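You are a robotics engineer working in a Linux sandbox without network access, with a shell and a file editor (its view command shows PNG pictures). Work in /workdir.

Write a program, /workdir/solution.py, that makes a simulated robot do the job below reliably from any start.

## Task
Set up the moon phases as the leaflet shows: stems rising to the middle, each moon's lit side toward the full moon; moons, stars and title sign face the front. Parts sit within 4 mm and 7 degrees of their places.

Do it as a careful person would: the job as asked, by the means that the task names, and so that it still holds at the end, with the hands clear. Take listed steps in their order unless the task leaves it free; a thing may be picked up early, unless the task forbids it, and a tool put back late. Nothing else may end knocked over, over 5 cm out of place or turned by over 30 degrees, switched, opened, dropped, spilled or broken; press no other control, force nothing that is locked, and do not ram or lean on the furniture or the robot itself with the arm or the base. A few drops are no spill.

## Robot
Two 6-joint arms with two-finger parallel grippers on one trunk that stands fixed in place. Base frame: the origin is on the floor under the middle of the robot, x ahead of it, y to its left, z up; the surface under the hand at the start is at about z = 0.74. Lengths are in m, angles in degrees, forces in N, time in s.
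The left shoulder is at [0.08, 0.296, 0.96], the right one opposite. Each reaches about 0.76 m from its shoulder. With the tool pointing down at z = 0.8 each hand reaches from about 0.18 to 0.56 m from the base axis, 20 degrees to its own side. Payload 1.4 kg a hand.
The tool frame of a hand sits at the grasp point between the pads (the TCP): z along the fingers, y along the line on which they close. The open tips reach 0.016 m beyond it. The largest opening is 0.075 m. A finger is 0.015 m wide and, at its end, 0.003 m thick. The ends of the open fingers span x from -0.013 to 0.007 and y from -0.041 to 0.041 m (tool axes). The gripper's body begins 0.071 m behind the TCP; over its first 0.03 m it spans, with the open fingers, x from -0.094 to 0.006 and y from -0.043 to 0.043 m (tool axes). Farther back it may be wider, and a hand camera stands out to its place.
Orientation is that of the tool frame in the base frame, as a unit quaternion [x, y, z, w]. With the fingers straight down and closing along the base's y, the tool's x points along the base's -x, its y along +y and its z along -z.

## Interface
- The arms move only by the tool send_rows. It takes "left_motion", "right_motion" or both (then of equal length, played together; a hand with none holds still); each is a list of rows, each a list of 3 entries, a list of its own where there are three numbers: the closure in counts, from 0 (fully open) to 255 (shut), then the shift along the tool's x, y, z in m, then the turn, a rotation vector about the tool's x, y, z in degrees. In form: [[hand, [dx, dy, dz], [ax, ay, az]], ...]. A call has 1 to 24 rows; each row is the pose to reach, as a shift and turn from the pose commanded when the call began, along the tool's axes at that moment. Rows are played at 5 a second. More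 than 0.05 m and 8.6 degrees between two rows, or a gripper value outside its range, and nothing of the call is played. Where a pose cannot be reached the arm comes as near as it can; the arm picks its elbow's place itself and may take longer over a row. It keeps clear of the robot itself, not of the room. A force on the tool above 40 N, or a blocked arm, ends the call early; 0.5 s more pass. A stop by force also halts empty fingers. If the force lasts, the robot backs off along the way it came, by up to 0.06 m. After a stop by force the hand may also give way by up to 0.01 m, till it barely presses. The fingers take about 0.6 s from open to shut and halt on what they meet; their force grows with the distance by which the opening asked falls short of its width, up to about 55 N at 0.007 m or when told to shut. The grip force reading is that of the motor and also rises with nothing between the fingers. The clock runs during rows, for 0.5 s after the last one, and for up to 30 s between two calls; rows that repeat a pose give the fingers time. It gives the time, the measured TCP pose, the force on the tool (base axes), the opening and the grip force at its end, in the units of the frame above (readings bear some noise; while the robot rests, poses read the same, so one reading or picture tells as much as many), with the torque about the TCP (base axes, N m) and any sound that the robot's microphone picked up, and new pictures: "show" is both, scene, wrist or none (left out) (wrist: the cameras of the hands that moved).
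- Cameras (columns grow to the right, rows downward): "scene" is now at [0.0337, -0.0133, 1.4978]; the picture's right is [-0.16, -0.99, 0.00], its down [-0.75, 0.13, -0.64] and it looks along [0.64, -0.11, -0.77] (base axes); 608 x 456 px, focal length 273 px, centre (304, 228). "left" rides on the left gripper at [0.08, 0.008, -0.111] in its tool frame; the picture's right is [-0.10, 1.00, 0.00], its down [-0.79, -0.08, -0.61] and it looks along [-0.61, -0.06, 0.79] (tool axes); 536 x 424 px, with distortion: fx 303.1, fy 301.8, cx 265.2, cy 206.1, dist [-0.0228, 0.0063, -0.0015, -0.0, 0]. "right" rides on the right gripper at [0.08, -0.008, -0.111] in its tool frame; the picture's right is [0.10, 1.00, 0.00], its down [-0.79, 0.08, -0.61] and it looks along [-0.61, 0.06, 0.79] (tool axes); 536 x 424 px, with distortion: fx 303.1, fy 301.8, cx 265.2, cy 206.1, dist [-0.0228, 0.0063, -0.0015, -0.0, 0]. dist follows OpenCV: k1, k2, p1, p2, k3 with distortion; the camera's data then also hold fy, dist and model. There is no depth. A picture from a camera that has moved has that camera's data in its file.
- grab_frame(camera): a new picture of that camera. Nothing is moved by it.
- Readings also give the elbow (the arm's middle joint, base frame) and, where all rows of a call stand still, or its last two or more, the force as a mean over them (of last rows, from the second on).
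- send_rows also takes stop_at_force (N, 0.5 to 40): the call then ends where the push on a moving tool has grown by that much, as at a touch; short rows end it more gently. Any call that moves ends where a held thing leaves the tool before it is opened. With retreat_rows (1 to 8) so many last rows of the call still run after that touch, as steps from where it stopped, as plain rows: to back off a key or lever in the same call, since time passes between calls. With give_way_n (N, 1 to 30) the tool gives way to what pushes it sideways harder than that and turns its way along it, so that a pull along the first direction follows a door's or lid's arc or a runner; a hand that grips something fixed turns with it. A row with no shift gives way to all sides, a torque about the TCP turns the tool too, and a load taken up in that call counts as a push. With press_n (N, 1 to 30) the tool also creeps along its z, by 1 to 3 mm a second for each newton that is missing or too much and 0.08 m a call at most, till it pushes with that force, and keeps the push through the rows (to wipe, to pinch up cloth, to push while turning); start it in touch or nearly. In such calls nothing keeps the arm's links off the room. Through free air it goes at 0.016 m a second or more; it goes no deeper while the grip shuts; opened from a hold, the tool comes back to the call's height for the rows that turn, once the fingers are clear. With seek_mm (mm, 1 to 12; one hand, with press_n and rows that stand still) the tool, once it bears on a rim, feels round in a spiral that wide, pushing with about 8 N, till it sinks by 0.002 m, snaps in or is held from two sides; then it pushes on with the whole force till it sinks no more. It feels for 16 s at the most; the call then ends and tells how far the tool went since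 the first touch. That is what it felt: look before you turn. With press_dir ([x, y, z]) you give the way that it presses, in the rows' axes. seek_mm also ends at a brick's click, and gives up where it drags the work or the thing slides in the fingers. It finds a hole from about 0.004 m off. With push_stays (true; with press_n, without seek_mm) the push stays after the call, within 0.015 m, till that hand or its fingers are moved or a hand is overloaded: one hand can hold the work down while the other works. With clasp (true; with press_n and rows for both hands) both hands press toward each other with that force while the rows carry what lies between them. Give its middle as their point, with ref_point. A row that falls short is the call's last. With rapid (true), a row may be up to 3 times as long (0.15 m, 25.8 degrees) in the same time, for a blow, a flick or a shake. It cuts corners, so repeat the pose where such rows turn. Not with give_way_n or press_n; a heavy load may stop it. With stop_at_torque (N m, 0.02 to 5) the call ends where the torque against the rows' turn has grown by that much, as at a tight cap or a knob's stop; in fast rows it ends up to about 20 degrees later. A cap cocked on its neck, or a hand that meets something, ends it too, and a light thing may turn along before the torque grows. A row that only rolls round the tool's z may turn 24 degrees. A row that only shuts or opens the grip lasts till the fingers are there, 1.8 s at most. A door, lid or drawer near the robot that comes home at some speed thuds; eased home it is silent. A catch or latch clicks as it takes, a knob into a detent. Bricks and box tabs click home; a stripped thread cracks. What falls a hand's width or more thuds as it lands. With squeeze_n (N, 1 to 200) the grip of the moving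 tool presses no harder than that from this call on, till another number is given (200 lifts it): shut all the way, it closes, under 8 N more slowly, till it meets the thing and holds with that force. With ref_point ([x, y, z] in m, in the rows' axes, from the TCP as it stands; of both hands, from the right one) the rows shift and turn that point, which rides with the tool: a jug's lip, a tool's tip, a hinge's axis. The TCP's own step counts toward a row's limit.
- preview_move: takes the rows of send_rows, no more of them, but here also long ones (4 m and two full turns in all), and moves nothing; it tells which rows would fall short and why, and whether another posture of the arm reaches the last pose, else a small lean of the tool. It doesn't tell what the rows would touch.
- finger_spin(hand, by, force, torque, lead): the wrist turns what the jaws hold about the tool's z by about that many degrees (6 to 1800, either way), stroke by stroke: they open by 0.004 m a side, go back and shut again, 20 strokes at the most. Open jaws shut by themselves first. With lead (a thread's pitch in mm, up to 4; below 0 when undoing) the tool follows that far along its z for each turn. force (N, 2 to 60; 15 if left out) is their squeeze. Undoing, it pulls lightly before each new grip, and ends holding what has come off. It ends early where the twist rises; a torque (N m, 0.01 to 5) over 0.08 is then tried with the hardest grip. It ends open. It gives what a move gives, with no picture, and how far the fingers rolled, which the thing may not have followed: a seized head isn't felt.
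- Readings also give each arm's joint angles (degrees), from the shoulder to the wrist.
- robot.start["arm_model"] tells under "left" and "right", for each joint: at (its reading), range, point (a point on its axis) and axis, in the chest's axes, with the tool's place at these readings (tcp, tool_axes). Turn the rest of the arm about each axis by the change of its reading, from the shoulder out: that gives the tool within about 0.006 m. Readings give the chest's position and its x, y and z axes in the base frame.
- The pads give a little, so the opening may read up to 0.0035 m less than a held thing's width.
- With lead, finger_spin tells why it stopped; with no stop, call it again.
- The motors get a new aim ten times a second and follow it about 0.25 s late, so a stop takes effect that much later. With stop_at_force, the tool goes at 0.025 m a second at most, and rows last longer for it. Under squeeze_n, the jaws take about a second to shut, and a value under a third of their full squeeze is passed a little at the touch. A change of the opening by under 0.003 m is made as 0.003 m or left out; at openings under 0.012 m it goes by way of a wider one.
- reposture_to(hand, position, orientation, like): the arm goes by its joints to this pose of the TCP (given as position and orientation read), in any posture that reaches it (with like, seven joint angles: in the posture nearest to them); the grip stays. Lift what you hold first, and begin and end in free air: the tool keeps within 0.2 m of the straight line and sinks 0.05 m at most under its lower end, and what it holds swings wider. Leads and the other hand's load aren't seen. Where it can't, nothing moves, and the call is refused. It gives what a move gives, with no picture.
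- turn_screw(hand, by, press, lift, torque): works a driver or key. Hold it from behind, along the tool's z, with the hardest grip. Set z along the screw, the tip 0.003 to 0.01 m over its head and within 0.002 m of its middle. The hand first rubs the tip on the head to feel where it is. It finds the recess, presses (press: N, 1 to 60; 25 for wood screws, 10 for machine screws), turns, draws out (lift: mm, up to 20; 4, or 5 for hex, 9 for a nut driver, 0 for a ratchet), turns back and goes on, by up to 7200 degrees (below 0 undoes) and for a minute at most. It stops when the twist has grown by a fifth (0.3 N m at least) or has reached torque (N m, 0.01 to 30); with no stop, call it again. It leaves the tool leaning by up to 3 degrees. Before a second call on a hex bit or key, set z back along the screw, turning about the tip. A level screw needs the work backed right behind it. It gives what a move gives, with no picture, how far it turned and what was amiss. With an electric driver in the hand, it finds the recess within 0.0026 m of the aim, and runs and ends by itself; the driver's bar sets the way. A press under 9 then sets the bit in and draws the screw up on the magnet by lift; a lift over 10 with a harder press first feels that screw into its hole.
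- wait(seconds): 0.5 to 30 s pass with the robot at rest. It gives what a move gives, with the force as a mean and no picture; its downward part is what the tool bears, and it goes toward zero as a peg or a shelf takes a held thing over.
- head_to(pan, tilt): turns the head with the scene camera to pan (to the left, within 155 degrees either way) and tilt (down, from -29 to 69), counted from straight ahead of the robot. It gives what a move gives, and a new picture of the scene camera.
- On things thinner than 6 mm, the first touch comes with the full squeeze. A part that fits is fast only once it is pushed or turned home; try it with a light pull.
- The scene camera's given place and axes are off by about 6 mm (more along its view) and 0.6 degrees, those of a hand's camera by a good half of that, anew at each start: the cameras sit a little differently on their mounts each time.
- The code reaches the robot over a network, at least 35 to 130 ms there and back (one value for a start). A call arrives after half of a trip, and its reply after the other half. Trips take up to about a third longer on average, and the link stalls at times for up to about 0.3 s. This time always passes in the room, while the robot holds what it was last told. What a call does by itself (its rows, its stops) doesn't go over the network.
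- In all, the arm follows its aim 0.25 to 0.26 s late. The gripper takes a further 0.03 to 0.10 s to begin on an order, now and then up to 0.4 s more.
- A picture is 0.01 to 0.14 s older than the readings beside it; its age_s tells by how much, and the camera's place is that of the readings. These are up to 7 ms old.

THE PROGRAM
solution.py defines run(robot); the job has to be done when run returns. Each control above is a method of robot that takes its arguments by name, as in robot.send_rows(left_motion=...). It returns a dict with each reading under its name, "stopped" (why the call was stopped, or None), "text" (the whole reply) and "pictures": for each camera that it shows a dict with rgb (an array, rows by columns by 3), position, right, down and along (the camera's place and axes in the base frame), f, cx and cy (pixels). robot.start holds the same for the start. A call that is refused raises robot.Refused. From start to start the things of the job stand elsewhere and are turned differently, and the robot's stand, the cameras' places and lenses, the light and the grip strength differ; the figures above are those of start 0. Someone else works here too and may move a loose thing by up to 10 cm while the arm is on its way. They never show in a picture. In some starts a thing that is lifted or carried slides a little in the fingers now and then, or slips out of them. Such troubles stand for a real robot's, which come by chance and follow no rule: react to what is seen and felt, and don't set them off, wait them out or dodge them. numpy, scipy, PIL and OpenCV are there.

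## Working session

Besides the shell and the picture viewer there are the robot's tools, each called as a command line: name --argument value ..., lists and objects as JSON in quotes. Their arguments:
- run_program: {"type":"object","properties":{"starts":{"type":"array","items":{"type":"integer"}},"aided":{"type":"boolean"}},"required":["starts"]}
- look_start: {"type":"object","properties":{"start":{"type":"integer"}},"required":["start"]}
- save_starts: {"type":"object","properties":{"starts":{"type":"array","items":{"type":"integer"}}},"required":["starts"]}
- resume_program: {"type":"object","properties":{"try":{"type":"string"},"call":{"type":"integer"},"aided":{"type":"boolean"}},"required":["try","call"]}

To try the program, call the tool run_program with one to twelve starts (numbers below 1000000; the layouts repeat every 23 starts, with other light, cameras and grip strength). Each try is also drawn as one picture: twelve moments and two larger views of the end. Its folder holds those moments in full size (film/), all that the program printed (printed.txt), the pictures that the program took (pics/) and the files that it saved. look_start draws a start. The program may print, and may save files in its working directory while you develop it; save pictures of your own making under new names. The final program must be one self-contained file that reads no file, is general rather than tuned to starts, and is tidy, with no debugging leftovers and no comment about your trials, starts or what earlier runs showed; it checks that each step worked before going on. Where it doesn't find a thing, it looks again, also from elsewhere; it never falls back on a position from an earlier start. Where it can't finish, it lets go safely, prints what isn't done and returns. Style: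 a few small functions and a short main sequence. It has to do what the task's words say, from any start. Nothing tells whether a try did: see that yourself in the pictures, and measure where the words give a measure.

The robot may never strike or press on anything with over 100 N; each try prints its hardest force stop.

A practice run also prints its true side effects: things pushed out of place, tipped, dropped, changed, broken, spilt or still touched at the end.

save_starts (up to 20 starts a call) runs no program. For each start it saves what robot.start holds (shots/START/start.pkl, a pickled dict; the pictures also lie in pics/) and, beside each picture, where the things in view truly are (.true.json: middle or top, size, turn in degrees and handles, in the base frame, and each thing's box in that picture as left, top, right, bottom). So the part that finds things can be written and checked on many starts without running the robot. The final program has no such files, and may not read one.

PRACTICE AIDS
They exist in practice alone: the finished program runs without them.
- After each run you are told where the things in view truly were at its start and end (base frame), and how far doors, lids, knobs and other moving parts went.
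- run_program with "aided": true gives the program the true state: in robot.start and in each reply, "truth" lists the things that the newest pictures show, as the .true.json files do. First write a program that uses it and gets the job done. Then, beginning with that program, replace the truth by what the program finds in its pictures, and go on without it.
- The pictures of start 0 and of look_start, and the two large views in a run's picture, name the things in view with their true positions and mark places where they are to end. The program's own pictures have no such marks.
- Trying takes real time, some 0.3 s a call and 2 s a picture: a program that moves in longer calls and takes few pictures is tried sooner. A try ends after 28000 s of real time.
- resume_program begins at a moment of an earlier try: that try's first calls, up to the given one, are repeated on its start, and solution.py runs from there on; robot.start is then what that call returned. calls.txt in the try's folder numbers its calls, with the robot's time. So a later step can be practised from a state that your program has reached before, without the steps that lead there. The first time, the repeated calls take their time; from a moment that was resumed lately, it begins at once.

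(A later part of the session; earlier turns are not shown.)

```bash
cd /workdir; wc src/*.py dev/*.py; cat src/a_geom.py src/b_vision.py
```

```text
  171   926  6434 src/a_geom.py
  194  1335  9400 src/b_vision.py
  185  1175  9519 src/c_things.py
   94   618  4866 src/d_survey.py
   83   602  4481 src/d_tmoons.py
  183  1182  9474 src/e_arm.py
   98   645  4505 src/f_plan.py
  247  1356 11005 src/g_steps.py
   29   110  1786 dev/base.py
    8    35   551 dev/data.py
    5    22   361 dev/dv.py
    4    20   259 dev/ed.py
   20    71  1438 dev/fing.py
   63   185  3007 dev/hooks.py
   17    40  1174 dev/k2.py
   31    86  1524 dev/kin.py
   12    30   625 dev/lib.py
   12    46   600 dev/mont.py
   17    45  1028 dev/t1.py
   11    33   505 dev/t10.py
   30    93  1717 dev/t11.py
   18    57  1090 dev/t12.py
   34   114  2228 dev/t2.py
   23    65  1354 dev/t3.py
   26    80  1436 dev/t4.py
    9    25   628 dev/t5.py
   10    41   634 dev/t6.py
   13    33   707 dev/t7.py
   15    70   993 dev/t8.py
    7    30   535 dev/t9.py
   16    39   755 dev/top.py
    6    18   241 dev/truth.py
  118   337  7087 dev/vis.py
   11    25   371 dev/vw.py
 1820  9589 92318 total
"""Sets up the moon-phase display: stems, moons, stars and title sign, in the order of the leaflet.

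The head camera gives a map of the table. The hand cameras give exact poses by fitting edge models of the
things to their pictures. Every grip and every insertion is looked at, corrected and checked.
Poses are 4x4 matrices; a part's origin is its foot, z runs up, x along its width and -y to its front.
"""
import itertools

import cv2
import numpy as np
from numpy.linalg import inv, norm
from scipy.optimize import linear_sum_assignment
from scipy.sparse import coo_matrix
from scipy.sparse.csgraph import dijkstra
from scipy.spatial import ConvexHull
from scipy.spatial.transform import Rotation

TABLE = 0.74
OPEN = 0.075


class Setback(Exception):
    """A step did not work out; the caller may look again and retry."""


# ---------------------------------------------------------------- poses

def shift(x=0.0, y=0.0, z=0.0):
    T = np.eye(4)
    T[:3, 3] = x, y, z
    return T


def turn(axis, degrees):
    i, j = {"x": (1, 2), "y": (2, 0), "z": (0, 1)}[axis]
    c, s = np.cos(np.radians(degrees)), np.sin(np.radians(degrees))
    T = np.eye(4)
    T[i, i], T[i, j], T[j, i], T[j, j] = c, -s, s, c
    return T


def pose(rotation, position):
    T = shift(*position)
    T[:3, :3] = rotation.as_matrix()
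    return T


def upright(x, y, z, yaw):
    return shift(x, y, z) @ turn("z", yaw)


def hand(yaw, tilt):
    """Fingers down, then tilted forward, away from the camera, toward the heading yaw."""
    return turn("z", yaw) @ turn("y", 180 - tilt)


def put(T, points):
    return np.asarray(points) @ T[:3, :3].T + T[:3, 3]


def nudge(step):
    return pose(Rotation.from_rotvec(step[3:]), step[:3])


def between(A, B):
    """Shift and rotation vector that lead from A to B, in the axes of A."""
    D = inv(A) @ B
    return np.r_[D[:3, 3], Rotation.from_matrix(D[:3, :3]).as_rotvec()]


def yaw_of(T):
    return np.degrees(np.arctan2(T[1, 0], T[0, 0]))


def lean_of(T):
    return np.degrees(np.arccos(np.clip(T[2, 2], -1, 1)))


def wrap(degrees, period=360):
    return (degrees + period / 2) % period - period / 2


def lattice(*axes):
    return np.stack(np.meshgrid(*axes, indexing="ij"), -1).reshape(-1, len(axes))


def span(low, high, step):
    return np.linspace(low, high, int(np.ceil(abs(high - low) / step - 1e-6)) + 1)


# ---------------------------------------------------------------- arm and gripper

JOINT_LOW = np.array([-145, -88, 14, -88, -88, -118])
JOINT_HIGH = np.array([145, 118, 165, 88, 88, 118])


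def tool_pose(side, q):
    """Forward kinematics; side is 1 for the left arm and -1 for the right one."""
    return (shift(0.06, 0.3 * side, 0.96) @ turn("z", q[0]) @ shift(0.02) @ turn("y", q[1])
            @ shift(z=0.264) @ turn("y", q[2]) @ shift(-0.06, 0, 0.245) @ turn("y", q[3])
            @ shift(z=0.074) @ turn("x", q[4]) @ turn("z", q[5]) @ shift(0.044, 0, 0.1662))


def joints(side, T):
    """Inverse kinematics, elbow up, for one pose or a stack of them."""
    R = T[..., :3, :3]
    wrist = T[..., :3, 3] - R @ [0.044, 0, 0.1662] - [0.06, 0.3 * side, 0.96]
    heading = np.arctan2(wrist[..., 1], wrist[..., 0])
    c, s, z = np.cos(heading), np.sin(heading), R[..., 2]
    pitch = np.arctan2(z[..., 0] * c + z[..., 1] * s, z[..., 2]) % (2 * np.pi)
    swing = np.arcsin(np.clip(z[..., 0] * s - z[..., 1] * c, -1, 1))
    axis = np.stack([np.cos(pitch) * c, np.cos(pitch) * s, -np.sin(pitch)], -1)
    roll = np.arctan2(-(R[..., 1] * axis).sum(-1), (R[..., 0] * axis).sum(-1))
    out = np.hypot(wrist[..., 0], wrist[..., 1]) - 0.02 - 0.074 * np.sin(pitch)
    high = wrist[..., 2] - 0.074 * np.cos(pitch)
    upper, fore = 0.264, np.hypot(0.245, 0.06)
    bend = np.arccos(np.clip((out ** 2 + high ** 2 - upper ** 2 - fore ** 2) / (2 * upper * fore), -1, 1))
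    shoulder = np.arctan2(out, high) - np.arctan2(fore * np.sin(bend), upper + fore * np.cos(bend))
    elbow = bend + np.arctan2(0.06, 0.245)
    return np.degrees(np.stack([heading, shoulder, elbow, pitch - shoulder - elbow, swing, roll], -1))


def ease(side, T):
    """Degrees to the nearest joint limit; the stretched elbow counts as a wide limit."""
    q = joints(side, T)
    return np.minimum(np.minimum(q - JOINT_LOW, JOINT_HIGH - q).min(-1), (q[..., 2] - 30) / 2)


def prism(outline):
    """Corners of a finger piece, from (x, z, thickness) in mm."""
    return np.array([(x, y, z) for x, z, thick in outline for y in (0, thick)]) / 1000


FINGER = [prism([(7, 16, 3), (-4, 16, 3), (-33, -16, 8), (7, -16, 8)]),
          prism([(7, -16, 8), (-33, -16, 8), (-56, -40, 14), (7, -55, 25), (7, -71, 25), (-56, -71, 25)]),
          prism([(-56, -40, 14), (-94, -56, 14), (-94, -71, 14), (-56, -71, 25)])]
FINGER_OUTLINE = np.array([[(-6, -0.3, 13), (-36, 1.3, -19)], [(7, 2.4, 13), (7, 7.2, -14)],
                           [(7, 9.4, -19), (7, 19.9, -44)], [(7, 0.6, 13.1), (7, 2, 13.1)]]) / 1000
BODY = [lattice((-0.094, 0.006), (-0.043, 0.043), (-0.101, -0.071)),
        lattice((-0.094, 0.006), (-0.05, 0.05), (-0.26, -0.101)),
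        lattice((0.064, 0.106), (-0.024, 0.024), (-0.14, -0.1)),
        lattice((0.0, 0.08), (-0.02, 0.02), (-0.15, -0.115))]


def faces_of(corners):
    return np.unique(ConvexHull(corners).equations.round(6), axis=0)


FINGER_FACES, BODY_FACES = [faces_of(piece) for piece in FINGER], [faces_of(piece) for piece in BODY]
BODY_POINTS = np.vstack([lattice(*[span(a, b, 0.025) for a, b in zip(piece[0], piece[-1])]) for piece in BODY])


def finger_corners(gap):
    return [(piece + [0, gap / 2, 0]) * [1, sign, 1] for piece in FINGER for sign in (1, -1)]


def clearance(T, gap, cloud, load=None):
    """Distance from the gripper at T, and from the corners of its load, to the table and to a point cloud."""
    corners = np.vstack(finger_corners(gap) + BODY + ([] if load is None else [load]))
    room = min(put(T, corners)[:, 2].min() - TABLE, 0.05)
    P = put(inv(T), cloud)
    P = P[((P > corners.min(0) - 0.05) & (P < corners.max(0) + 0.05)).all(1)]
    if not len(P):
        return room
    folded = np.c_[P[:, 0], abs(P[:, 1]) - gap / 2, P[:, 2]]
    for points, solids in ((folded, FINGER_FACES), (P, BODY_FACES)):
        for faces in solids:
            room = min(room, (points @ faces[:, :3].T + faces[:, 3]).max(1).min())
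    if load is not None:
        room = min(room, norm(P[:, None] - load[None], axis=2).min())
    return room


# ---------------------------------------------------------------- pictures and edge models

class Shot:
    """A picture with its camera's pose; free marks the pixels that nothing known hides."""

    def __init__(self, picture):
        axes = np.c_[picture["right"], picture["down"], picture["along"]]
        self.camera = pose(Rotation.from_matrix(axes), picture["position"])
        self.focal = np.array([picture["f"], picture.get("fy", picture["f"])])
        self.centre = np.array([picture["cx"], picture["cy"]])
        self.lens = picture.get("dist", np.zeros(5))
        self.rgb = cv2.GaussianBlur(picture["rgb"].astype(np.float32), (0, 0), 0.7)
        self.free = np.pad(np.ones(np.array(self.rgb.shape[:2]) - 6, np.uint8), 3)

    def pixels(self, T, points):
        X = put(inv(self.camera) @ T, points)
        u = X[..., :2] / np.maximum(X[..., 2:], 0.01)
        x, y, r = u[..., :1], u[..., 1:], np.minimum((u * u).sum(-1, keepdims=True), 4)
        k1, k2, p1, p2 = self.lens[:4]
        skew = np.concatenate([2 * p1 * x * y + p2 * (r + 2 * x * x), p1 * (r + 2 * y * y) + 2 * p2 * x * y], -1)
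        return np.clip((u * (1 + k1 * r + k2 * r * r) + skew) * self.focal + self.centre, -5000, 5000)

    def eye(self, T):
        return (inv(T) @ self.camera)[:3, 3]

    def without(self, T, solids):
        """The same picture with the outlines of convex solids hidden."""
        other = object.__new__(Shot)
        other.__dict__.update(self.__dict__, free=self.free.copy())
        for solid in solids:
            if put(inv(self.camera) @ T, solid)[:, 2].min() < 0.005:
                continue
            outline = cv2.convexHull(self.pixels(T, solid).round().astype(np.int32))
            cv2.fillConvexPoly(other.free, outline, 0)
            cv2.polylines(other.free, [outline], True, 0, 6)
        return other


def sample(image, pixels):
    rows = pixels.astype(np.float32).reshape(len(pixels), -1, 2)
    return cv2.remap(image, rows, None, cv2.INTER_LINEAR).reshape(pixels.shape[:-1] + image.shape[2:])


def tones(rgb):
    """Lightness and two colour ratios that do not change with shade: green to red and blue to green."""
    log = np.log(rgb + 8)
    return np.stack([log.mean(-1), log[..., 1] - log[..., 0], log[..., 2] - log[..., 1]], -1)


def line(a, b, step=0.003):
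    """Edge points, each a position and a direction."""
    a, b = np.array(a, float), np.array(b, float)
    count = max(2, round(norm(b - a) / step))
    return np.c_[a + np.outer((np.arange(count) + 0.5) / count, b - a), np.tile((b - a) / norm(b - a), (count, 1))]


def arc(centre, radius, degrees, u=(1, 0, 0), v=(0, 1, 0)):
    c, s = np.cos(np.radians(degrees))[:, None], np.sin(np.radians(degrees))[:, None]
    return np.c_[centre + radius * (c * u + s * v), c * v - s * u]


def hole(x, y, z, radius):
    return arc(np.array([x, y, z]), radius, np.arange(0, 360, 30))


def box(eye, size, step=0.005):
    """The visible edges of a box that stands on z = 0."""
    x, y, z = size[0] / 2, size[1] / 2, size[2]
    corners, faces = [(-x, -y), (x, -y), (x, y), (-x, y)], [eye[1] < -y, eye[0] > x, eye[1] > y, eye[0] < -x]
    edges = []
    for i in range(4):
        a, b = corners[i], corners[(i + 1) % 4]
        edges.append(line([*a, z], [*b, z], step))
        if faces[i]:
            edges.append(line([*a, 0], [*b, 0], step))
        if faces[i] or faces[i - 1]:
            edges.append(line([*a, 0], [*a, z], step))
    return np.vstack(edges)


def rod(eye, radius, low, high, foot=False, top=False, step=0.003):
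    """The outline of a cylinder round z."""
    near = np.r_[eye[:2], 0] / norm(eye[:2])
    across, k = np.cross([0, 0, 1], near), min(radius / norm(eye[:2]), 1)
    sides = [radius * (k * near + sign * np.sqrt(1 - k * k) * across) for sign in (1, -1)]
    edges = [line(side + [0, 0, low], side + [0, 0, high], step) for side in sides]
    if foot:
        edges.append(arc(np.array([0, 0, low]), radius, span(-50, 50, 20), near, across))
    if top:
        edges.append(arc(np.array([0, 0, high]), radius, span(-50, 50, 20), -near, across))
    return np.vstack(edges)


def moved(T, edges):
    return np.c_[put(T, edges[:, :3]), edges[:, 3:] @ T[:3, :3].T]


def in_sight(points, eye, solids):
    """Which points have no solid, given as its pose and its faces, in their line of sight."""
    keep = np.ones(len(points), bool)
    for T, faces in solids:
        normals = faces[:, :3] @ T[:3, :3].T
        start = normals @ (eye - T[:3, 3]) + faces[:, 3]
        rate = (points - eye) @ normals.T + 1e-12
        cross = -start / rate
        keep &= np.where(rate < 0, cross, 0).max(1) > np.where(rate > 0, cross, 1).min(1).clip(max=0.995)
    return keep


def unhidden(edges, eye, solids):
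    keep = in_sight(edges[:, :3], eye, solids)
    return edges[keep] if keep.any() else edges


def edge_pixels(shot, T, edges):
    at = shot.pixels(T, edges[:, :3])
    along = shot.pixels(T, edges[:, :3] + 1e-4 * edges[:, 3:]) - at
    along /= norm(along, axis=1, keepdims=True) + 1e-12
    return at, along, np.c_[-along[:, 1], along[:, 0]]


def find_edges(shot, T, edges, reach):
    """For each model point the picture's edge next to it: its pixel, normal and weight, and what is in view."""
    at, along, across = edge_pixels(shot, T, edges)
    offsets = span(-reach - 1.5, reach + 1.5, 0.5)
    strip = at[:, None] + offsets[:, None] * across[:, None]
    profile = sum(sample(shot.rgb, strip + k * along[:, None]) for k in (-1.2, 0, 1.2)) / 3
    slope = norm((profile[:, 4:] - profile[:, :-4]) / (profile.mean(1, keepdims=True) + 12), axis=2) / 2
    offsets, middle = offsets[3:-3], slope[:, 1:-1]
    peaks = (middle >= slope[:, :-2]) & (middle > slope[:, 2:])
    merit = peaks * np.minimum(middle, 0.25) * np.exp(-(offsets / reach) ** 2)
    rows, best = np.arange(len(edges)), merit.argmax(1)
    a, b, c = (slope[rows, best + k] for k in range(3))
    offset = offsets[best] + np.clip(0.25 * (a - c) / np.minimum(a - 2 * b + c, -1e-9), -0.5, 0.5)
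    in_view = sample(shot.free, at[:, None])[:, 0] > 0
    weight = in_view * (merit.max(1) > 0) * np.clip((b - 0.025) / 0.06, 0, 1)
    return at + offset[:, None] * across, across, weight, in_view


def fit(views, model, T, spread, reaches=(8, 5, 3, 2, 2), start=None):
    """Refines the pose T of an edge model in one or more pictures.

    spread is how far T may be off (m and degrees, along its own axes). Gives the pose and the share of
    the visible model that lies on edges.
    """
    prior, T = T, T if start is None else start
    stiffness = np.diag(1 / np.r_[spread[:3], np.radians(spread[3:])] ** 2) * 2
    for reach in reaches:
        edges = [model(shot.eye(T)) for shot in views]
        found = [find_edges(shot, T, e, reach) for shot, e in zip(views, edges)]
        weight, in_view = (np.concatenate([f[k] for f in found]) for k in (2, 3))

        def misses(M):
            return np.concatenate([((shot.pixels(M, e[:, :3]) - f[0]) * f[1]).sum(1)
                                   for shot, e, f in zip(views, edges, found)])
        for _ in range(4):
            miss = misses(T)
            J = np.stack([misses(T @ nudge(step)) - miss for step in np.eye(6) * 1e-5], 1) / 1e-5
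            w = weight / (1 + (miss / (0.4 * reach)) ** 2) ** 2
            T = T @ nudge(-np.linalg.solve(J.T @ (J * w[:, None]) + stiffness,
                                           J.T @ (w * miss) + stiffness @ between(prior, T)))
    return T, (weight * (abs(miss) < 1)).sum() / max(in_view.sum(), 16)


def sweep(shot, model, T, reach, turns=(0,), zooms=(1,)):
    """Slides the model over the picture, up to reach pixels; gives the best pose for each turn and zoom."""
    log = np.log(cv2.GaussianBlur(shot.rgb, (0, 0), 1.0) + 12)
    gx, gy = cv2.Sobel(log, -1, 1, 0) / 8, cv2.Sobel(log, -1, 0, 1) / 8
    maps = np.stack([norm(gx * np.cos(a) + gy * np.sin(a), axis=2) for a in np.arange(8) * np.pi / 8])
    maps = np.clip(maps - 0.7 * np.roll(maps, 4, 0), 0, 0.07) / 0.07 - 0.3
    maps = np.stack([cv2.dilate(m, np.ones((3, 3))) for m in maps]) * shot.free
    maps = np.pad(maps, [(0, 0)] + [(2 * reach, 2 * reach)] * 2)
    edges, size, results = model(shot.eye(T)), 2 * reach + 1, []
    for angle, zoom in itertools.product(turns, zooms):
        M = turn("z", angle) @ inv(shot.camera) @ T
        M[:3, 3] /= zoom
        at, _, across = edge_pixels(shot, shot.camera @ M, edges)
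        bins = (np.arctan2(across[:, 1], across[:, 0]) * 8 / np.pi).round().astype(int) % 8
        at = at.round().astype(int) + reach
        inside = ((at >= 0) & (at < np.array(shot.free.shape[::-1]) + 2 * reach)).all(1)
        if inside.any():
            votes = sum(maps[k, v:v + size, u:u + size] for k, (u, v) in zip(bins[inside], at[inside]))
            slide = np.array(np.unravel_index(votes.argmax(), votes.shape))[::-1] - reach
            M[:2, 3] += slide / shot.focal * np.median(put(M, edges[inside, :3])[:, 2])
            results.append((votes.max(), shot.camera @ M))
    return [M for _, M in sorted(results, key=lambda r: -r[0])]


def search(shot, model, T, spread, reach, turns=(0,), zooms=(1,)):
    """The best of the fits that start from the best results of a sweep."""
    starts = sweep(shot, model, T, reach, turns, zooms)[:4]
    return max([fit([shot], model, T, spread, start=start) for start in [T] + starts], key=lambda f: f[1])
```

```bash
cd /workdir; cat src/c_things.py
```

```text
# ---------------------------------------------------------------- the things of the kit

class Thing:
    """Something that stands on the table, rests on another thing or rides in a hand."""

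    def __init__(self, name):
        self.name, self.on, self.local, self.stem = name, None, None, None

    @property
    def pose(self):
        return self.local if self.on is None else self.on.pose @ self.local

    @property
    def known(self):
        return self.local is not None and getattr(self.on, "known", True)


class Board(Thing):
    """The stand, a rack or the slotted block; marks are the edges of its holes and slots."""

    def __init__(self, name, size, marks=()):
        super().__init__(name)
        self.size, self.marks = size, list(marks)
        self.points = lattice(*[span(-s / 2, s / 2, 0.008) for s in size[:2]], size[2:])

    def edges(self, eye):
        return np.vstack([box(eye, self.size)] + self.marks)


def cylinder(radius, low, high):
    return np.vstack([hole(0, 0, z, radius)[:, :3] for z in (low, high)])


def grips(width, heights, yaws, tilts, offsets=(0,)):
    """Ways to hold a part 10 mm behind the fingertips: the tool's pose in the part's frame, and the width."""
    return [(shift(x, 0, z) @ hand(yaw, tilt) @ shift(z=-0.006), width)
            for x, z, yaw, tilt in itertools.product(offsets, heights, yaws, tilts)]


class Stem(Thing):
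    period, depth, play = 0, 0.018, [0.0003, 0.0003, 0.0003, 2, 2, 0.01]

    def __init__(self, length):
        super().__init__(f"{length * 1000:.0f} mm stem")
        self.length = length
        self.points = lattice((-0.003, 0.003), (-0.003, 0.003), span(0, length, 0.005))
        self.solids = [cylinder(0.004, 0, length)]
        self.cores = [faces_of(cylinder(0.0032, 0.001, length - 0.001))]
        heights = [z for z in (length - 0.012, length - 0.028, length - 0.044) if z > 0.035]
        self.grips = grips(0.008, heights, [0], range(15, 61, 5))

    def edges(self, eye, low=0.0):
        return rod(eye, 0.004, low, self.length, foot=low == 0, top=True)


class Star(Thing):
    period, depth, middle, play = 180, 0.018, 0.040, [0.0003, 0.0003, 0.0003, 2, 2, 5]

    def __init__(self):
        super().__init__("star")
        angles, radii = np.radians(90 + 36 * np.arange(10)), np.tile([0.0158, 0.007], 5)
        self.outline = np.c_[radii * np.cos(angles), np.zeros(10), self.middle + radii * np.sin(angles)]
        self.solids = [np.vstack([self.outline + [0, y, 0] for y in (-0.003, 0.003)]),
                       cylinder(0.004, 0, 0.03)]
        self.cores = [faces_of(np.vstack([self.outline[np.array([1, 3, 5, 7, 9, tip])] * 0.9 + [0, y, self.middle / 10]
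                                          for y in (-0.0025, 0.0025)])) for tip in range(0, 10, 2)]
        self.cores.append(faces_of(cylinder(0.0032, 0.001, 0.03)))
        self.points = np.vstack([self.solids[0], lattice((-0.003, 0.003), (-0.003, 0.003), span(0, 0.03, 0.005))])
        self.grips = grips(0.006, [self.middle + 0.002], (0, 180), range(0, 56, 5))

    def edges(self, eye, low=0.0):
        near = np.array([0, 0.003 * np.sign(eye[1]), 0])
        edges = [rod(eye, 0.004, low, 0.025, foot=low == 0)]
        for i, (a, b) in enumerate(zip(self.outline, np.roll(self.outline, -1, 0))):
            if i not in (4, 5):
                edges.append(line(a + near, b + near, 0.002))
                if np.cross([0, 1, 0], b - a) @ (eye - a) > 0:
                    edges += [line(a - near, b - near, 0.002), line(a - near, a + near, 0.002)]
        return np.vstack(edges)


class Moon(Thing):
    """terminator is where the lit part begins, in radii along x: -1 for the full moon."""
    depth, middle, radius, play = 0.011, 0.037, 0.022, [0.0015, 0.0015, 0.0003, 1, 1, 5]

    def __init__(self, name, terminator):
        super().__init__(name)
        self.terminator, self.period = terminator, 180 if terminator == -1 else 360
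        rim = self.rim(np.arange(0, 360, 15), 0)[:, :3]
        self.solids = [np.vstack([rim + [0, y, 0] for y in (-0.0045, 0.0045)]),
                       cylinder(0.007, 0, 0.016)]
        self.cores = [faces_of(np.vstack([self.rim(np.arange(0, 360, 20), y, 0.0212)[:, :3] for y in (-0.0026, 0.0026)])),
                      faces_of(cylinder(0.0062, 0.0005, 0.016))]
        inner = lattice(span(-0.012, 0.012, 0.008), (-0.0045, 0.0045), self.middle + span(-0.012, 0.012, 0.008))
        self.points = np.vstack(self.solids + [inner])
        self.grips = (grips(0.009, [self.middle + 0.01, self.middle + 0.017], (0, 180), range(0, 56, 5))
                      + grips(0.044, [self.middle], (90, -90), range(15, 56, 5)))

    def rim(self, degrees, y, radius=radius):
        return arc(np.array([0, y, self.middle]), radius, degrees, v=(0, 0, 1))

    def edges(self, eye, low=0.0):
        near, angles = np.sign(eye[1]), np.arange(-68, 249, 8)
        outward = np.c_[np.cos(np.radians(angles)), np.zeros(len(angles)), np.sin(np.radians(angles))]
        facing = outward @ (eye - [0, 0, self.middle]) > self.radius
        lit = (outward[:, 0] > 0) | (self.terminator == -1)
        edges = [rod(eye, 0.007, 0, 0.012, foot=True, step=0.002), self.rim(angles[facing], -0.003 * near),
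                 self.rim(angles[facing == lit], 0.003 * near), self.rim(angles[lit & ~facing], 0.0045 * near, 0.0215)]
        if self.terminator > -1 and abs(eye[1]) > 0.15 * norm(eye):
            edges.append(self.rim(span(-60, 60, 10), 0.0045 * near, 0.0215) * [self.terminator, 1, 1, self.terminator, 1, 1])
        return unhidden(np.vstack(edges), eye, [(np.eye(4), faces) for faces in self.cores])


class Sign(Thing):
    period, depth, size, play = 360, 0.008, (0.1, 0.004, 0.028), [0.001, 0.0005, 0.0003, 3, 0.2, 0.5]

    def __init__(self):
        super().__init__("title sign")
        self.points = lattice(span(-0.05, 0.05, 0.005), (-0.002, 0.002), (0, 0.014, 0.028))
        self.solids = [lattice((-0.05, 0.05), (-0.002, 0.002), (0, 0.028))]
        self.cores = [faces_of(lattice((-0.049, 0.049), (-0.0015, 0.0015), (0.001, 0.027)))]
        self.grips = grips(0.004, [0.028], (0, 180), range(0, 31, 5), (-0.02, 0, 0.02))

    def edges(self, eye, low=0.0):
        edges = box(eye, self.size, 0.003)
        return edges[edges[:, 2] >= low]


HOLE_Y, SLOT_Y, STAND_TOP = 0.010, -0.021, 0.026
STEMS = [(0.116, 0, (0, 1)), (0.094, 0.05, (1, 0)), (0.094, -0.05, (1, 1)), (0.072, 0.1, (-1, 0)),
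         (0.072, -0.1, (-1, 1)), (0.05, 0.15, (0, -1)), (0.05, -0.15, (-1, -1))]
STARS = [(-0.195, (0, 0)), (0.195, (1, -1))]
MOONS = [("full moon", -1), ("gibbous moon", -0.5), ("half moon", 0), ("crescent moon", 0.5)]
# The robot's own plate and shoulders, and the room's door beside the table.
FIXTURES = [lattice((0.11, 0.135, 0.16), span(-0.42, 0.42, 0.015), (0.8, 0.85, 0.9)),
            *[hole(0.06, y, z, 0.07)[:, :3] for y in (-0.3, 0.3) for z in span(0.92, 1.1, 0.03)],
            lattice(span(0.0, 0.24, 0.03), [-0.53], span(0.75, 1.3, 0.03))]


class Kit:
    """All things and where they are believed to be. A part's place is its goal in the stand's frame."""

    def __init__(self):
        slot = [line((-0.051, SLOT_Y + y, STAND_TOP), (0.051, SLOT_Y + y, STAND_TOP)) for y in (-0.0025, 0.0025)]
        holes = [hole(x, HOLE_Y, STAND_TOP - 0.0015, 0.0043) for x in [s[1] for s in STEMS] + [s[0] for s in STARS]]
        self.stand = Board("stand", (0.43, 0.064, STAND_TOP), slot + holes)
        self.stem_rack = Board("stem rack", (0.15, 0.185, 0.018), [
            hole(x, y - 0.0025, 0.0172, 0.0046) for x, y in lattice((-0.055, 0, 0.055), (-0.065, 0, 0.065))])
        self.moon_rack = Board("moon rack", (0.15, 0.22, 0.014))
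        self.block = Board("slotted block", (0.12, 0.032, 0.014))
        self.leaflet = Thing("leaflet")
        self.boards = [self.stand, self.stem_rack, self.moon_rack, self.block]
        self.stems, self.stars, self.moons, self.sign = [], [], [], Sign()
        for length, x, cell in STEMS:
            self.stems.append(self.racked(Stem(length), x, cell))
            moon = Moon(*MOONS[round(abs(x) / 0.05)])
            moon.stem = self.stems[-1]
            moon.place = moon.stem.place @ upright(0, 0, length - Moon.depth, 180 * (x > 0))
            self.moons.append(moon)
        self.stars = [self.racked(Star(), x, cell) for x, cell in STARS]
        self.sign.on, self.sign.local = self.block, shift(z=0.006)
        self.sign.place = shift(0, SLOT_Y, STAND_TOP - Sign.depth)
        self.parts = self.stems + self.moons + self.stars + [self.sign]

    def racked(self, part, x, cell):
        part.on, part.local = self.stem_rack, shift(0.055 * cell[0], 0.065 * cell[1] - 0.0025, 0.004)
        part.place = shift(x, HOLE_Y, STAND_TOP - part.depth)
        return part

    def model(self, board):
        """Edge model of a board with the parts that are on it."""
        parts = [p for p in self.parts if p.on is board]
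        cores = [(p.local, faces) for p in parts for faces in p.cores]

        def edges(eye):
            found = [moved(p.local, p.edges(put(inv(p.local), eye), board.size[2] - p.local[2, 3] + 0.002)) for p in parts]
            return unhidden(np.vstack([board.edges(eye)] + found), eye, cores)
        return edges

    def cloud(self, *skip):
        """Points on all that a hand must keep clear of."""
        things = [t for t in self.boards + self.parts + [self.leaflet] if t not in skip and t.known]
        return np.vstack([put(t.pose, t.points) for t in things] + FIXTURES)
```

```bash
cd /workdir; cat src/e_arm.py src/f_plan.py
```

```text
# ---------------------------------------------------------------- one arm

class Arm:
    """An arm whose readings are corrected by what its camera sees.

    error holds six joint offsets and a shift that lead from the read pose to the true one.
    lag is how far the joints trail their aim.
    """

    def __init__(self, robot, kit, name):
        self.robot, self.kit, self.name, self.side = robot, kit, name, 1 if name == "left" else -1
        self.note(robot.start)
        self.aim, self.gap, self.lag, self.error = self.read, OPEN, np.zeros(6), np.zeros(9)
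        self.doubt = np.diag(np.r_[1, 1.5, 1.5, 2, 2, 2.5, 0.012, 0.012, 0.004] ** 2)
        self.mount = inv(self.read) @ Shot(robot.start["pictures"][name]).camera

    def note(self, reply):
        self.read = pose(Rotation.from_quat(reply[self.name + "_orientation"]), reply[self.name + "_position"])
        self.opening = reply[self.name + "_finger_gap"]

    def corrected(self, error):
        return shift(*error[6:]) @ tool_pose(self.side, joints(self.side, self.read) + error[:6])

    @property
    def pose(self):
        return self.corrected(self.error)

    @property
    def held(self):
        return next((part for part in self.kit.parts if part.on is self), None)

    def obstacles(self):
        hull = np.vstack(finger_corners(self.other.opening) + [BODY_POINTS])
        return np.vstack([self.kit.cloud(self.held), put(self.other.pose, hull)])

    def learn(self, true_pose):
        """Kalman step that makes the corrected pose agree with the one that the camera gave."""
        self.doubt += np.diag(np.r_[[0.2] * 6, [0.002] * 3] ** 2)
        for _ in range(2):
            now = self.pose
            J = np.stack([between(now, self.corrected(self.error + step)) for step in np.eye(9) * 1e-4], 1) / 1e-4
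            gain = self.doubt @ J.T @ inv(J @ self.doubt @ J.T + np.eye(6) * 1e-10)
            self.error = self.error + gain @ between(now, true_pose)
        self.doubt -= gain @ J @ self.doubt

    def joints_for(self, T):
        return joints(self.side, shift(*-self.error[6:]) @ T) - self.error[:6] - self.lag

    def play(self, aims, gap=None, **options):
        """Sends a list of aims as rows. A stop or a pose out of reach is a setback."""
        self.gap = self.gap if gap is None else min(gap, OPEN)
        counts = int(round(255 * (1 - self.gap / OPEN)))
        for first in range(0, len(aims), 20):
            steps = [between(self.aim, T) for T in aims[first:first + 20]]
            rows = [[counts, step[:3].tolist(), np.degrees(step[3:]).tolist()] for step in steps]
            reply = self.robot.send_rows(**{self.name + "_motion": rows}, **options)
            self.note(reply)
            self.aim = aims[first + len(rows) - 1]
            if reply["stopped"] or "out of reach" in reply["text"]:
                self.aim, self.lag = self.read, np.zeros(6)
                raise Setback(f"the {self.name} arm was stopped: {reply['stopped'] or reply['text'][:300]}")

    def ramp(self, q, step=0.035, twist=7):
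        """Aims on the joints' straight way to each of the joint vectors q in turn."""
        aims, last = [], joints(self.side, self.aim)
        for goal in q:
            probes = [tool_pose(self.side, last + (goal - last) * k / 8) for k in range(9)]
            moves = np.array([between(a, b) for a, b in zip(probes, probes[1:])])
            count = 1 + int(8 * max(norm(moves[:, :3], axis=1).max() / step,
                                    np.degrees(norm(moves[:, 3:], axis=1).max()) / twist))
            aims += [tool_pose(self.side, last + (goal - last) * (k + 1) / count) for k in range(count)]
            last = goal
        return aims

    def glide(self, *path, step=0.012, gap=None):
        """Short moves through the given poses."""
        aims = self.ramp([self.joints_for(T) for T in path], step, 5)
        self.play(aims + aims[-1:], gap)

    def rest_here(self):
        """Takes the present lag as given, so that the next move starts from where the hand truly is."""
        self.lag = joints(self.side, self.read) - joints(self.side, self.aim)

    def settle(self, goal, tip, tolerance=0.0006):
        """Comes down onto a pose with every joint moving the same way each time, till the tip is there."""
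        for trust in (1, 0.6, 0.5, 0.4, 0.4, 0.4):
            q, lag = self.joints_for(goal), self.lag
            rise = self.joints_for(shift(z=0.008) @ goal) - q
            back = rise + np.r_[0.6, 0.5 * np.sign(rise[1:4]), 0.9, 0.9]
            self.play(self.ramp([q + back * share for share in (1, 1, 0.65, 0.35, 0.15, 0.05, 0, 0)]))
            self.rest_here()
            miss = put(self.pose, tip) - put(goal, tip)
            if norm(miss[:2]) < tolerance and abs(miss[2]) < 0.002:
                return
            self.lag = lag + trust * (self.lag - lag)

    def fingers(self, gap):
        self.play([self.aim] * 3, gap)

    def travel(self, goal, gap=None):
        """Goes a longer way, with the shoulder raised as far as it takes to keep clear of everything."""
        self.lag, held = np.zeros(6), self.held
        cloud, load = self.obstacles(), held and put(held.local, held.points[::3])
        start, end = joints(self.side, self.pose), joints(self.side, goal)
        width = max(self.opening, gap or 0)

        def raised(q, degrees):
            return np.clip(q + np.array([0, -1, 0, 0.7, 0, 0]) * degrees, JOINT_LOW + 4, JOINT_HIGH - 4)

        def room(way):
            legs = [a + (b - a) * k for a, b in zip(way, way[1:]) for k in span(0, 1, 3 / (abs(b - a).max() + 3))]
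            poses = [tool_pose(self.side, q) for q in legs]
            needed = [min(0.03, 0.004 + 0.25 * min(norm(T[:3, 3] - E[:3, 3]) for E in (self.pose, goal))) for T in poses]
            return min(clearance(T, width, cloud, load) - need for T, need in zip(poses, needed))
        best = -1, None
        for up, down in sorted(itertools.product((0, 8, 16, 28, 42), repeat=2), key=sum):
            way = [start, raised(start, up), raised(end, down), end]
            best = max(best, (room(way), way), key=lambda b: b[0])
            if best[0] >= 0:
                break
        aims = self.ramp([self.joints_for(tool_pose(self.side, q)) for q in best[1][1:]])
        self.play(aims + aims[-1:], gap)

    def park(self):
        """Raises the hand out of the head camera's view and out of the other arm's way."""
        rest = np.array([22 * self.side, -15, 95, 80, 0, 0])
        if abs(joints(self.side, self.pose) - rest).max() > 6:
            self.travel(tool_pose(self.side, rest))

    def look(self):
        """A new picture, placed by the corrected pose."""
        reply = self.robot.grab_frame(camera=self.name)
        shot = Shot(reply["pictures"][self.name])
        shot.camera = self.pose @ self.mount
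        return shot

    def view_of(self, part, frame, low=0.0):
        """Edge model, about a frame that rides with the part, of what hands and neighbours leave in view of it."""
        to_part, to_frame = inv(frame) @ part.pose, inv(frame)
        solids = [(to_frame @ p.pose, faces) for p in self.kit.parts if p.known for faces in p.cores]
        for arm in (self, self.other):
            sides = [arm.pose @ np.diag([1, sign, 1, 1]) @ shift(y=arm.opening / 2) for sign in (1, -1)]
            solids += [(to_frame @ T, faces) for T in sides for faces in FINGER_FACES] + [(to_frame @ arm.pose, BODY_FACES[0])]
        return lambda eye: unhidden(moved(to_part, part.edges(put(inv(to_part), eye), low)), eye, solids)

    def find_fingers(self):
        """Corrects the camera's mount by the outline of the open fingers; tells whether it found them."""
        ends = [(ends + [0, self.opening / 2, 0]) * [1, sign, 1] for ends in FINGER_OUTLINE for sign in (1, -1)]
        outline = np.vstack([line(*pair, min(0.003, norm(pair[1] - pair[0]) / 4)) for pair in ends])
        seen, quality = search(self.look(), lambda eye: outline, self.pose, [0.005] * 3 + [0.35] * 3, 20,
                               zooms=span(0.91, 1.09, 0.03))
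        if quality > 0.75:
            self.mount = inv(seen) @ self.pose @ self.mount
        return quality > 0.75

    def past_hands(self, shot):
        """A picture without what the hands and their loads cover."""
        for arm in (self, self.other):
            load = [put(arm.held.local, solid) for solid in arm.held.solids] if arm.held else []
            shot = shot.without(arm.pose, finger_corners(arm.opening) + BODY[:1] + load)
        return shot

    def locate(self, board, wide=False):
        """Takes a picture, fits a board in it and corrects the arm's pose, and the picture's, by it."""
        shot, model = self.look(), self.kit.model(board)
        view = self.past_hands(shot)
        spread = [0.01, 0.01, 0.01, 2, 2, 3]
        middle = shift(*put(inv(board.pose), self.pose[:3, 3]))

        def about_hand(eye):
            return moved(inv(middle), model(put(middle, eye)))
        guess = board.pose @ middle
        seen, quality = fit([view], about_hand, guess, spread)
        if wide or quality < 0.7:
            seen, quality = search(view, about_hand, guess, spread, 70 if wide else 30, (-4, -2, 0, 2, 4), (0.95, 1, 1.05))
        self.quality = quality
        if quality < 0.45:
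            raise Setback(f"the {board.name} is not where it was")
        self.learn(guess @ inv(seen) @ self.pose)
        shot.camera = self.pose @ self.mount
        return shot


# ---------------------------------------------------------------- choosing grips

SPARE = 0.016


def comfort(arm, poses, gap, cloud, load=None):
    """1 or more where the poses are easy to reach and have room, 0 or less where they cannot be had."""
    score = min(ease(arm.side, np.array(poses)).min() / 10, 1.3)
    for T in poses:
        if score > 0:
            score = min(score, (clearance(T, gap, cloud, load) - 0.001) / 0.006)
    return score


def blindness(arm, T, spot, cloud):
    """A penalty for a spot that the hand's camera would not see well."""
    camera = T @ arm.mount
    ray = put(inv(camera), spot)
    P = put(inv(camera), cloud)
    share = P @ ray / (ray @ ray)
    ahead = (share > 0) & (share < 1 - 0.02 / norm(ray))
    free = norm(P - share[:, None] * ray, axis=1)[ahead].min(initial=1)
    return max(0, np.degrees(np.arctan2(-ray[1], ray[2])) - 27) / 6 + max(0, 0.012 - free) / 0.012


def near(cloud, T, radius=0.3):
    return cloud[norm(cloud - T[:3, 3], axis=1) < radius]


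def way_in(T):
    return [T @ shift(z=-back) for back in (0, 0.02, 0.045)]


def pick_options(arm, part, grip, width, cloud):
    """The best comfort with which a part can be lifted in this grip, and the part's turn for it."""
    options = []
    for yaw in range(0, 360, 10) if part.period == 0 else [0]:
        T = part.pose @ turn("z", yaw) @ grip
        score = comfort(arm, way_in(T) + [shift(z=0.03) @ T], width + SPARE, cloud)
        if score > 0:
            score *= 1 - 0.5 * min(blindness(arm, T, put(T, [0, 0, 0.02]), cloud), 1)
        options.append((score - 0.002 * abs(joints(arm.side, T)[4:]).sum(), yaw))
    return max(options)


def place_options(arm, part, grip, width, cloud):
    """The best merit with which a part can be set in, and by how much it is then turned from its place."""
    options, place = [(-9, 0)], arm.kit.stand.pose @ part.place
    for yaw in range(-180, 180, 10):
        T = place @ turn("z", yaw) @ grip
        over = shift(z=part.depth + 0.02) @ T
        score = comfort(arm, way_in(T) + [over], width + SPARE / 2, cloud)
        if score > 0:
            left = abs(wrap(yaw, part.period)) if part.period else 0
            score -= blindness(arm, shift(z=part.depth + 0.004) @ T, put(place, [0, 0, part.depth - 0.004]), cloud)
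            score -= 0.25 * (left > 0) + left / 400 + 0.002 * abs(joints(arm.side, T)[4:]).sum()
            options.append((score, yaw))
    return max(options)


def plan_transfer(arms, part):
    """The arm, grip and turns that take a part to its place most comfortably."""
    kit, best = arms[0].kit, (-1, None)
    cloud = kit.cloud(part)
    here, there = near(cloud, part.pose), near(kit.cloud(part, part.stem), kit.stand.pose @ part.place)
    for arm, (grip, width) in itertools.product(arms, part.grips):
        picking, pick_yaw = pick_options(arm, part, grip, width, here)
        if picking > 0:
            placing, place_yaw = place_options(arm, part, grip, width, there)
            merit = min(picking, placing) + 0.3 * (picking + placing) - lean_of(grip @ turn("y", 180)) / 150 - grip[2, 3] * 2
            if merit > best[0]:
                best = merit, (arm, grip, width, pick_yaw, place_yaw)
    if best[1] is None:
        raise Setback(f"no grip takes the {part.name} to its place")
    arms[0].merit = best[0]
    return best[1]


def plan_twist(arms, part, angle):
    """The arm, grip and swing that turn a part in its seat by the angle, or as far toward it as can be."""
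    cloud, best = near(arms[0].kit.cloud(part, part.stem), part.pose), (-9, None)
    for arm, (grip, width) in itertools.product(arms, part.grips):
        start = min(comfort(arm, way_in(part.pose @ grip), width + SPARE, cloud), 1)
        for total in (angle, angle - part.period * np.sign(angle)):
            score = start
            for swing in span(0, total, 10)[1:]:
                if score > 0:
                    score = min(score, comfort(arm, way_in(part.pose @ turn("z", swing) @ grip), width + SPARE / 2, cloud))
                left = abs(wrap(angle - swing, part.period))
                merit = score - 0.4 * (left > 1) - left / 90 - abs(swing) / 900 - lean_of(grip @ turn("y", 180)) / 150 - 5 * width
                if score > 0 and left < 0.9 * abs(angle) and merit > best[0]:
                    best = merit, (arm, grip, width, swing)
    if best[1] is None:
        raise Setback(f"no grip turns the {part.name} to the front")
    arms[0].merit = best[0]
    return best[1]
```

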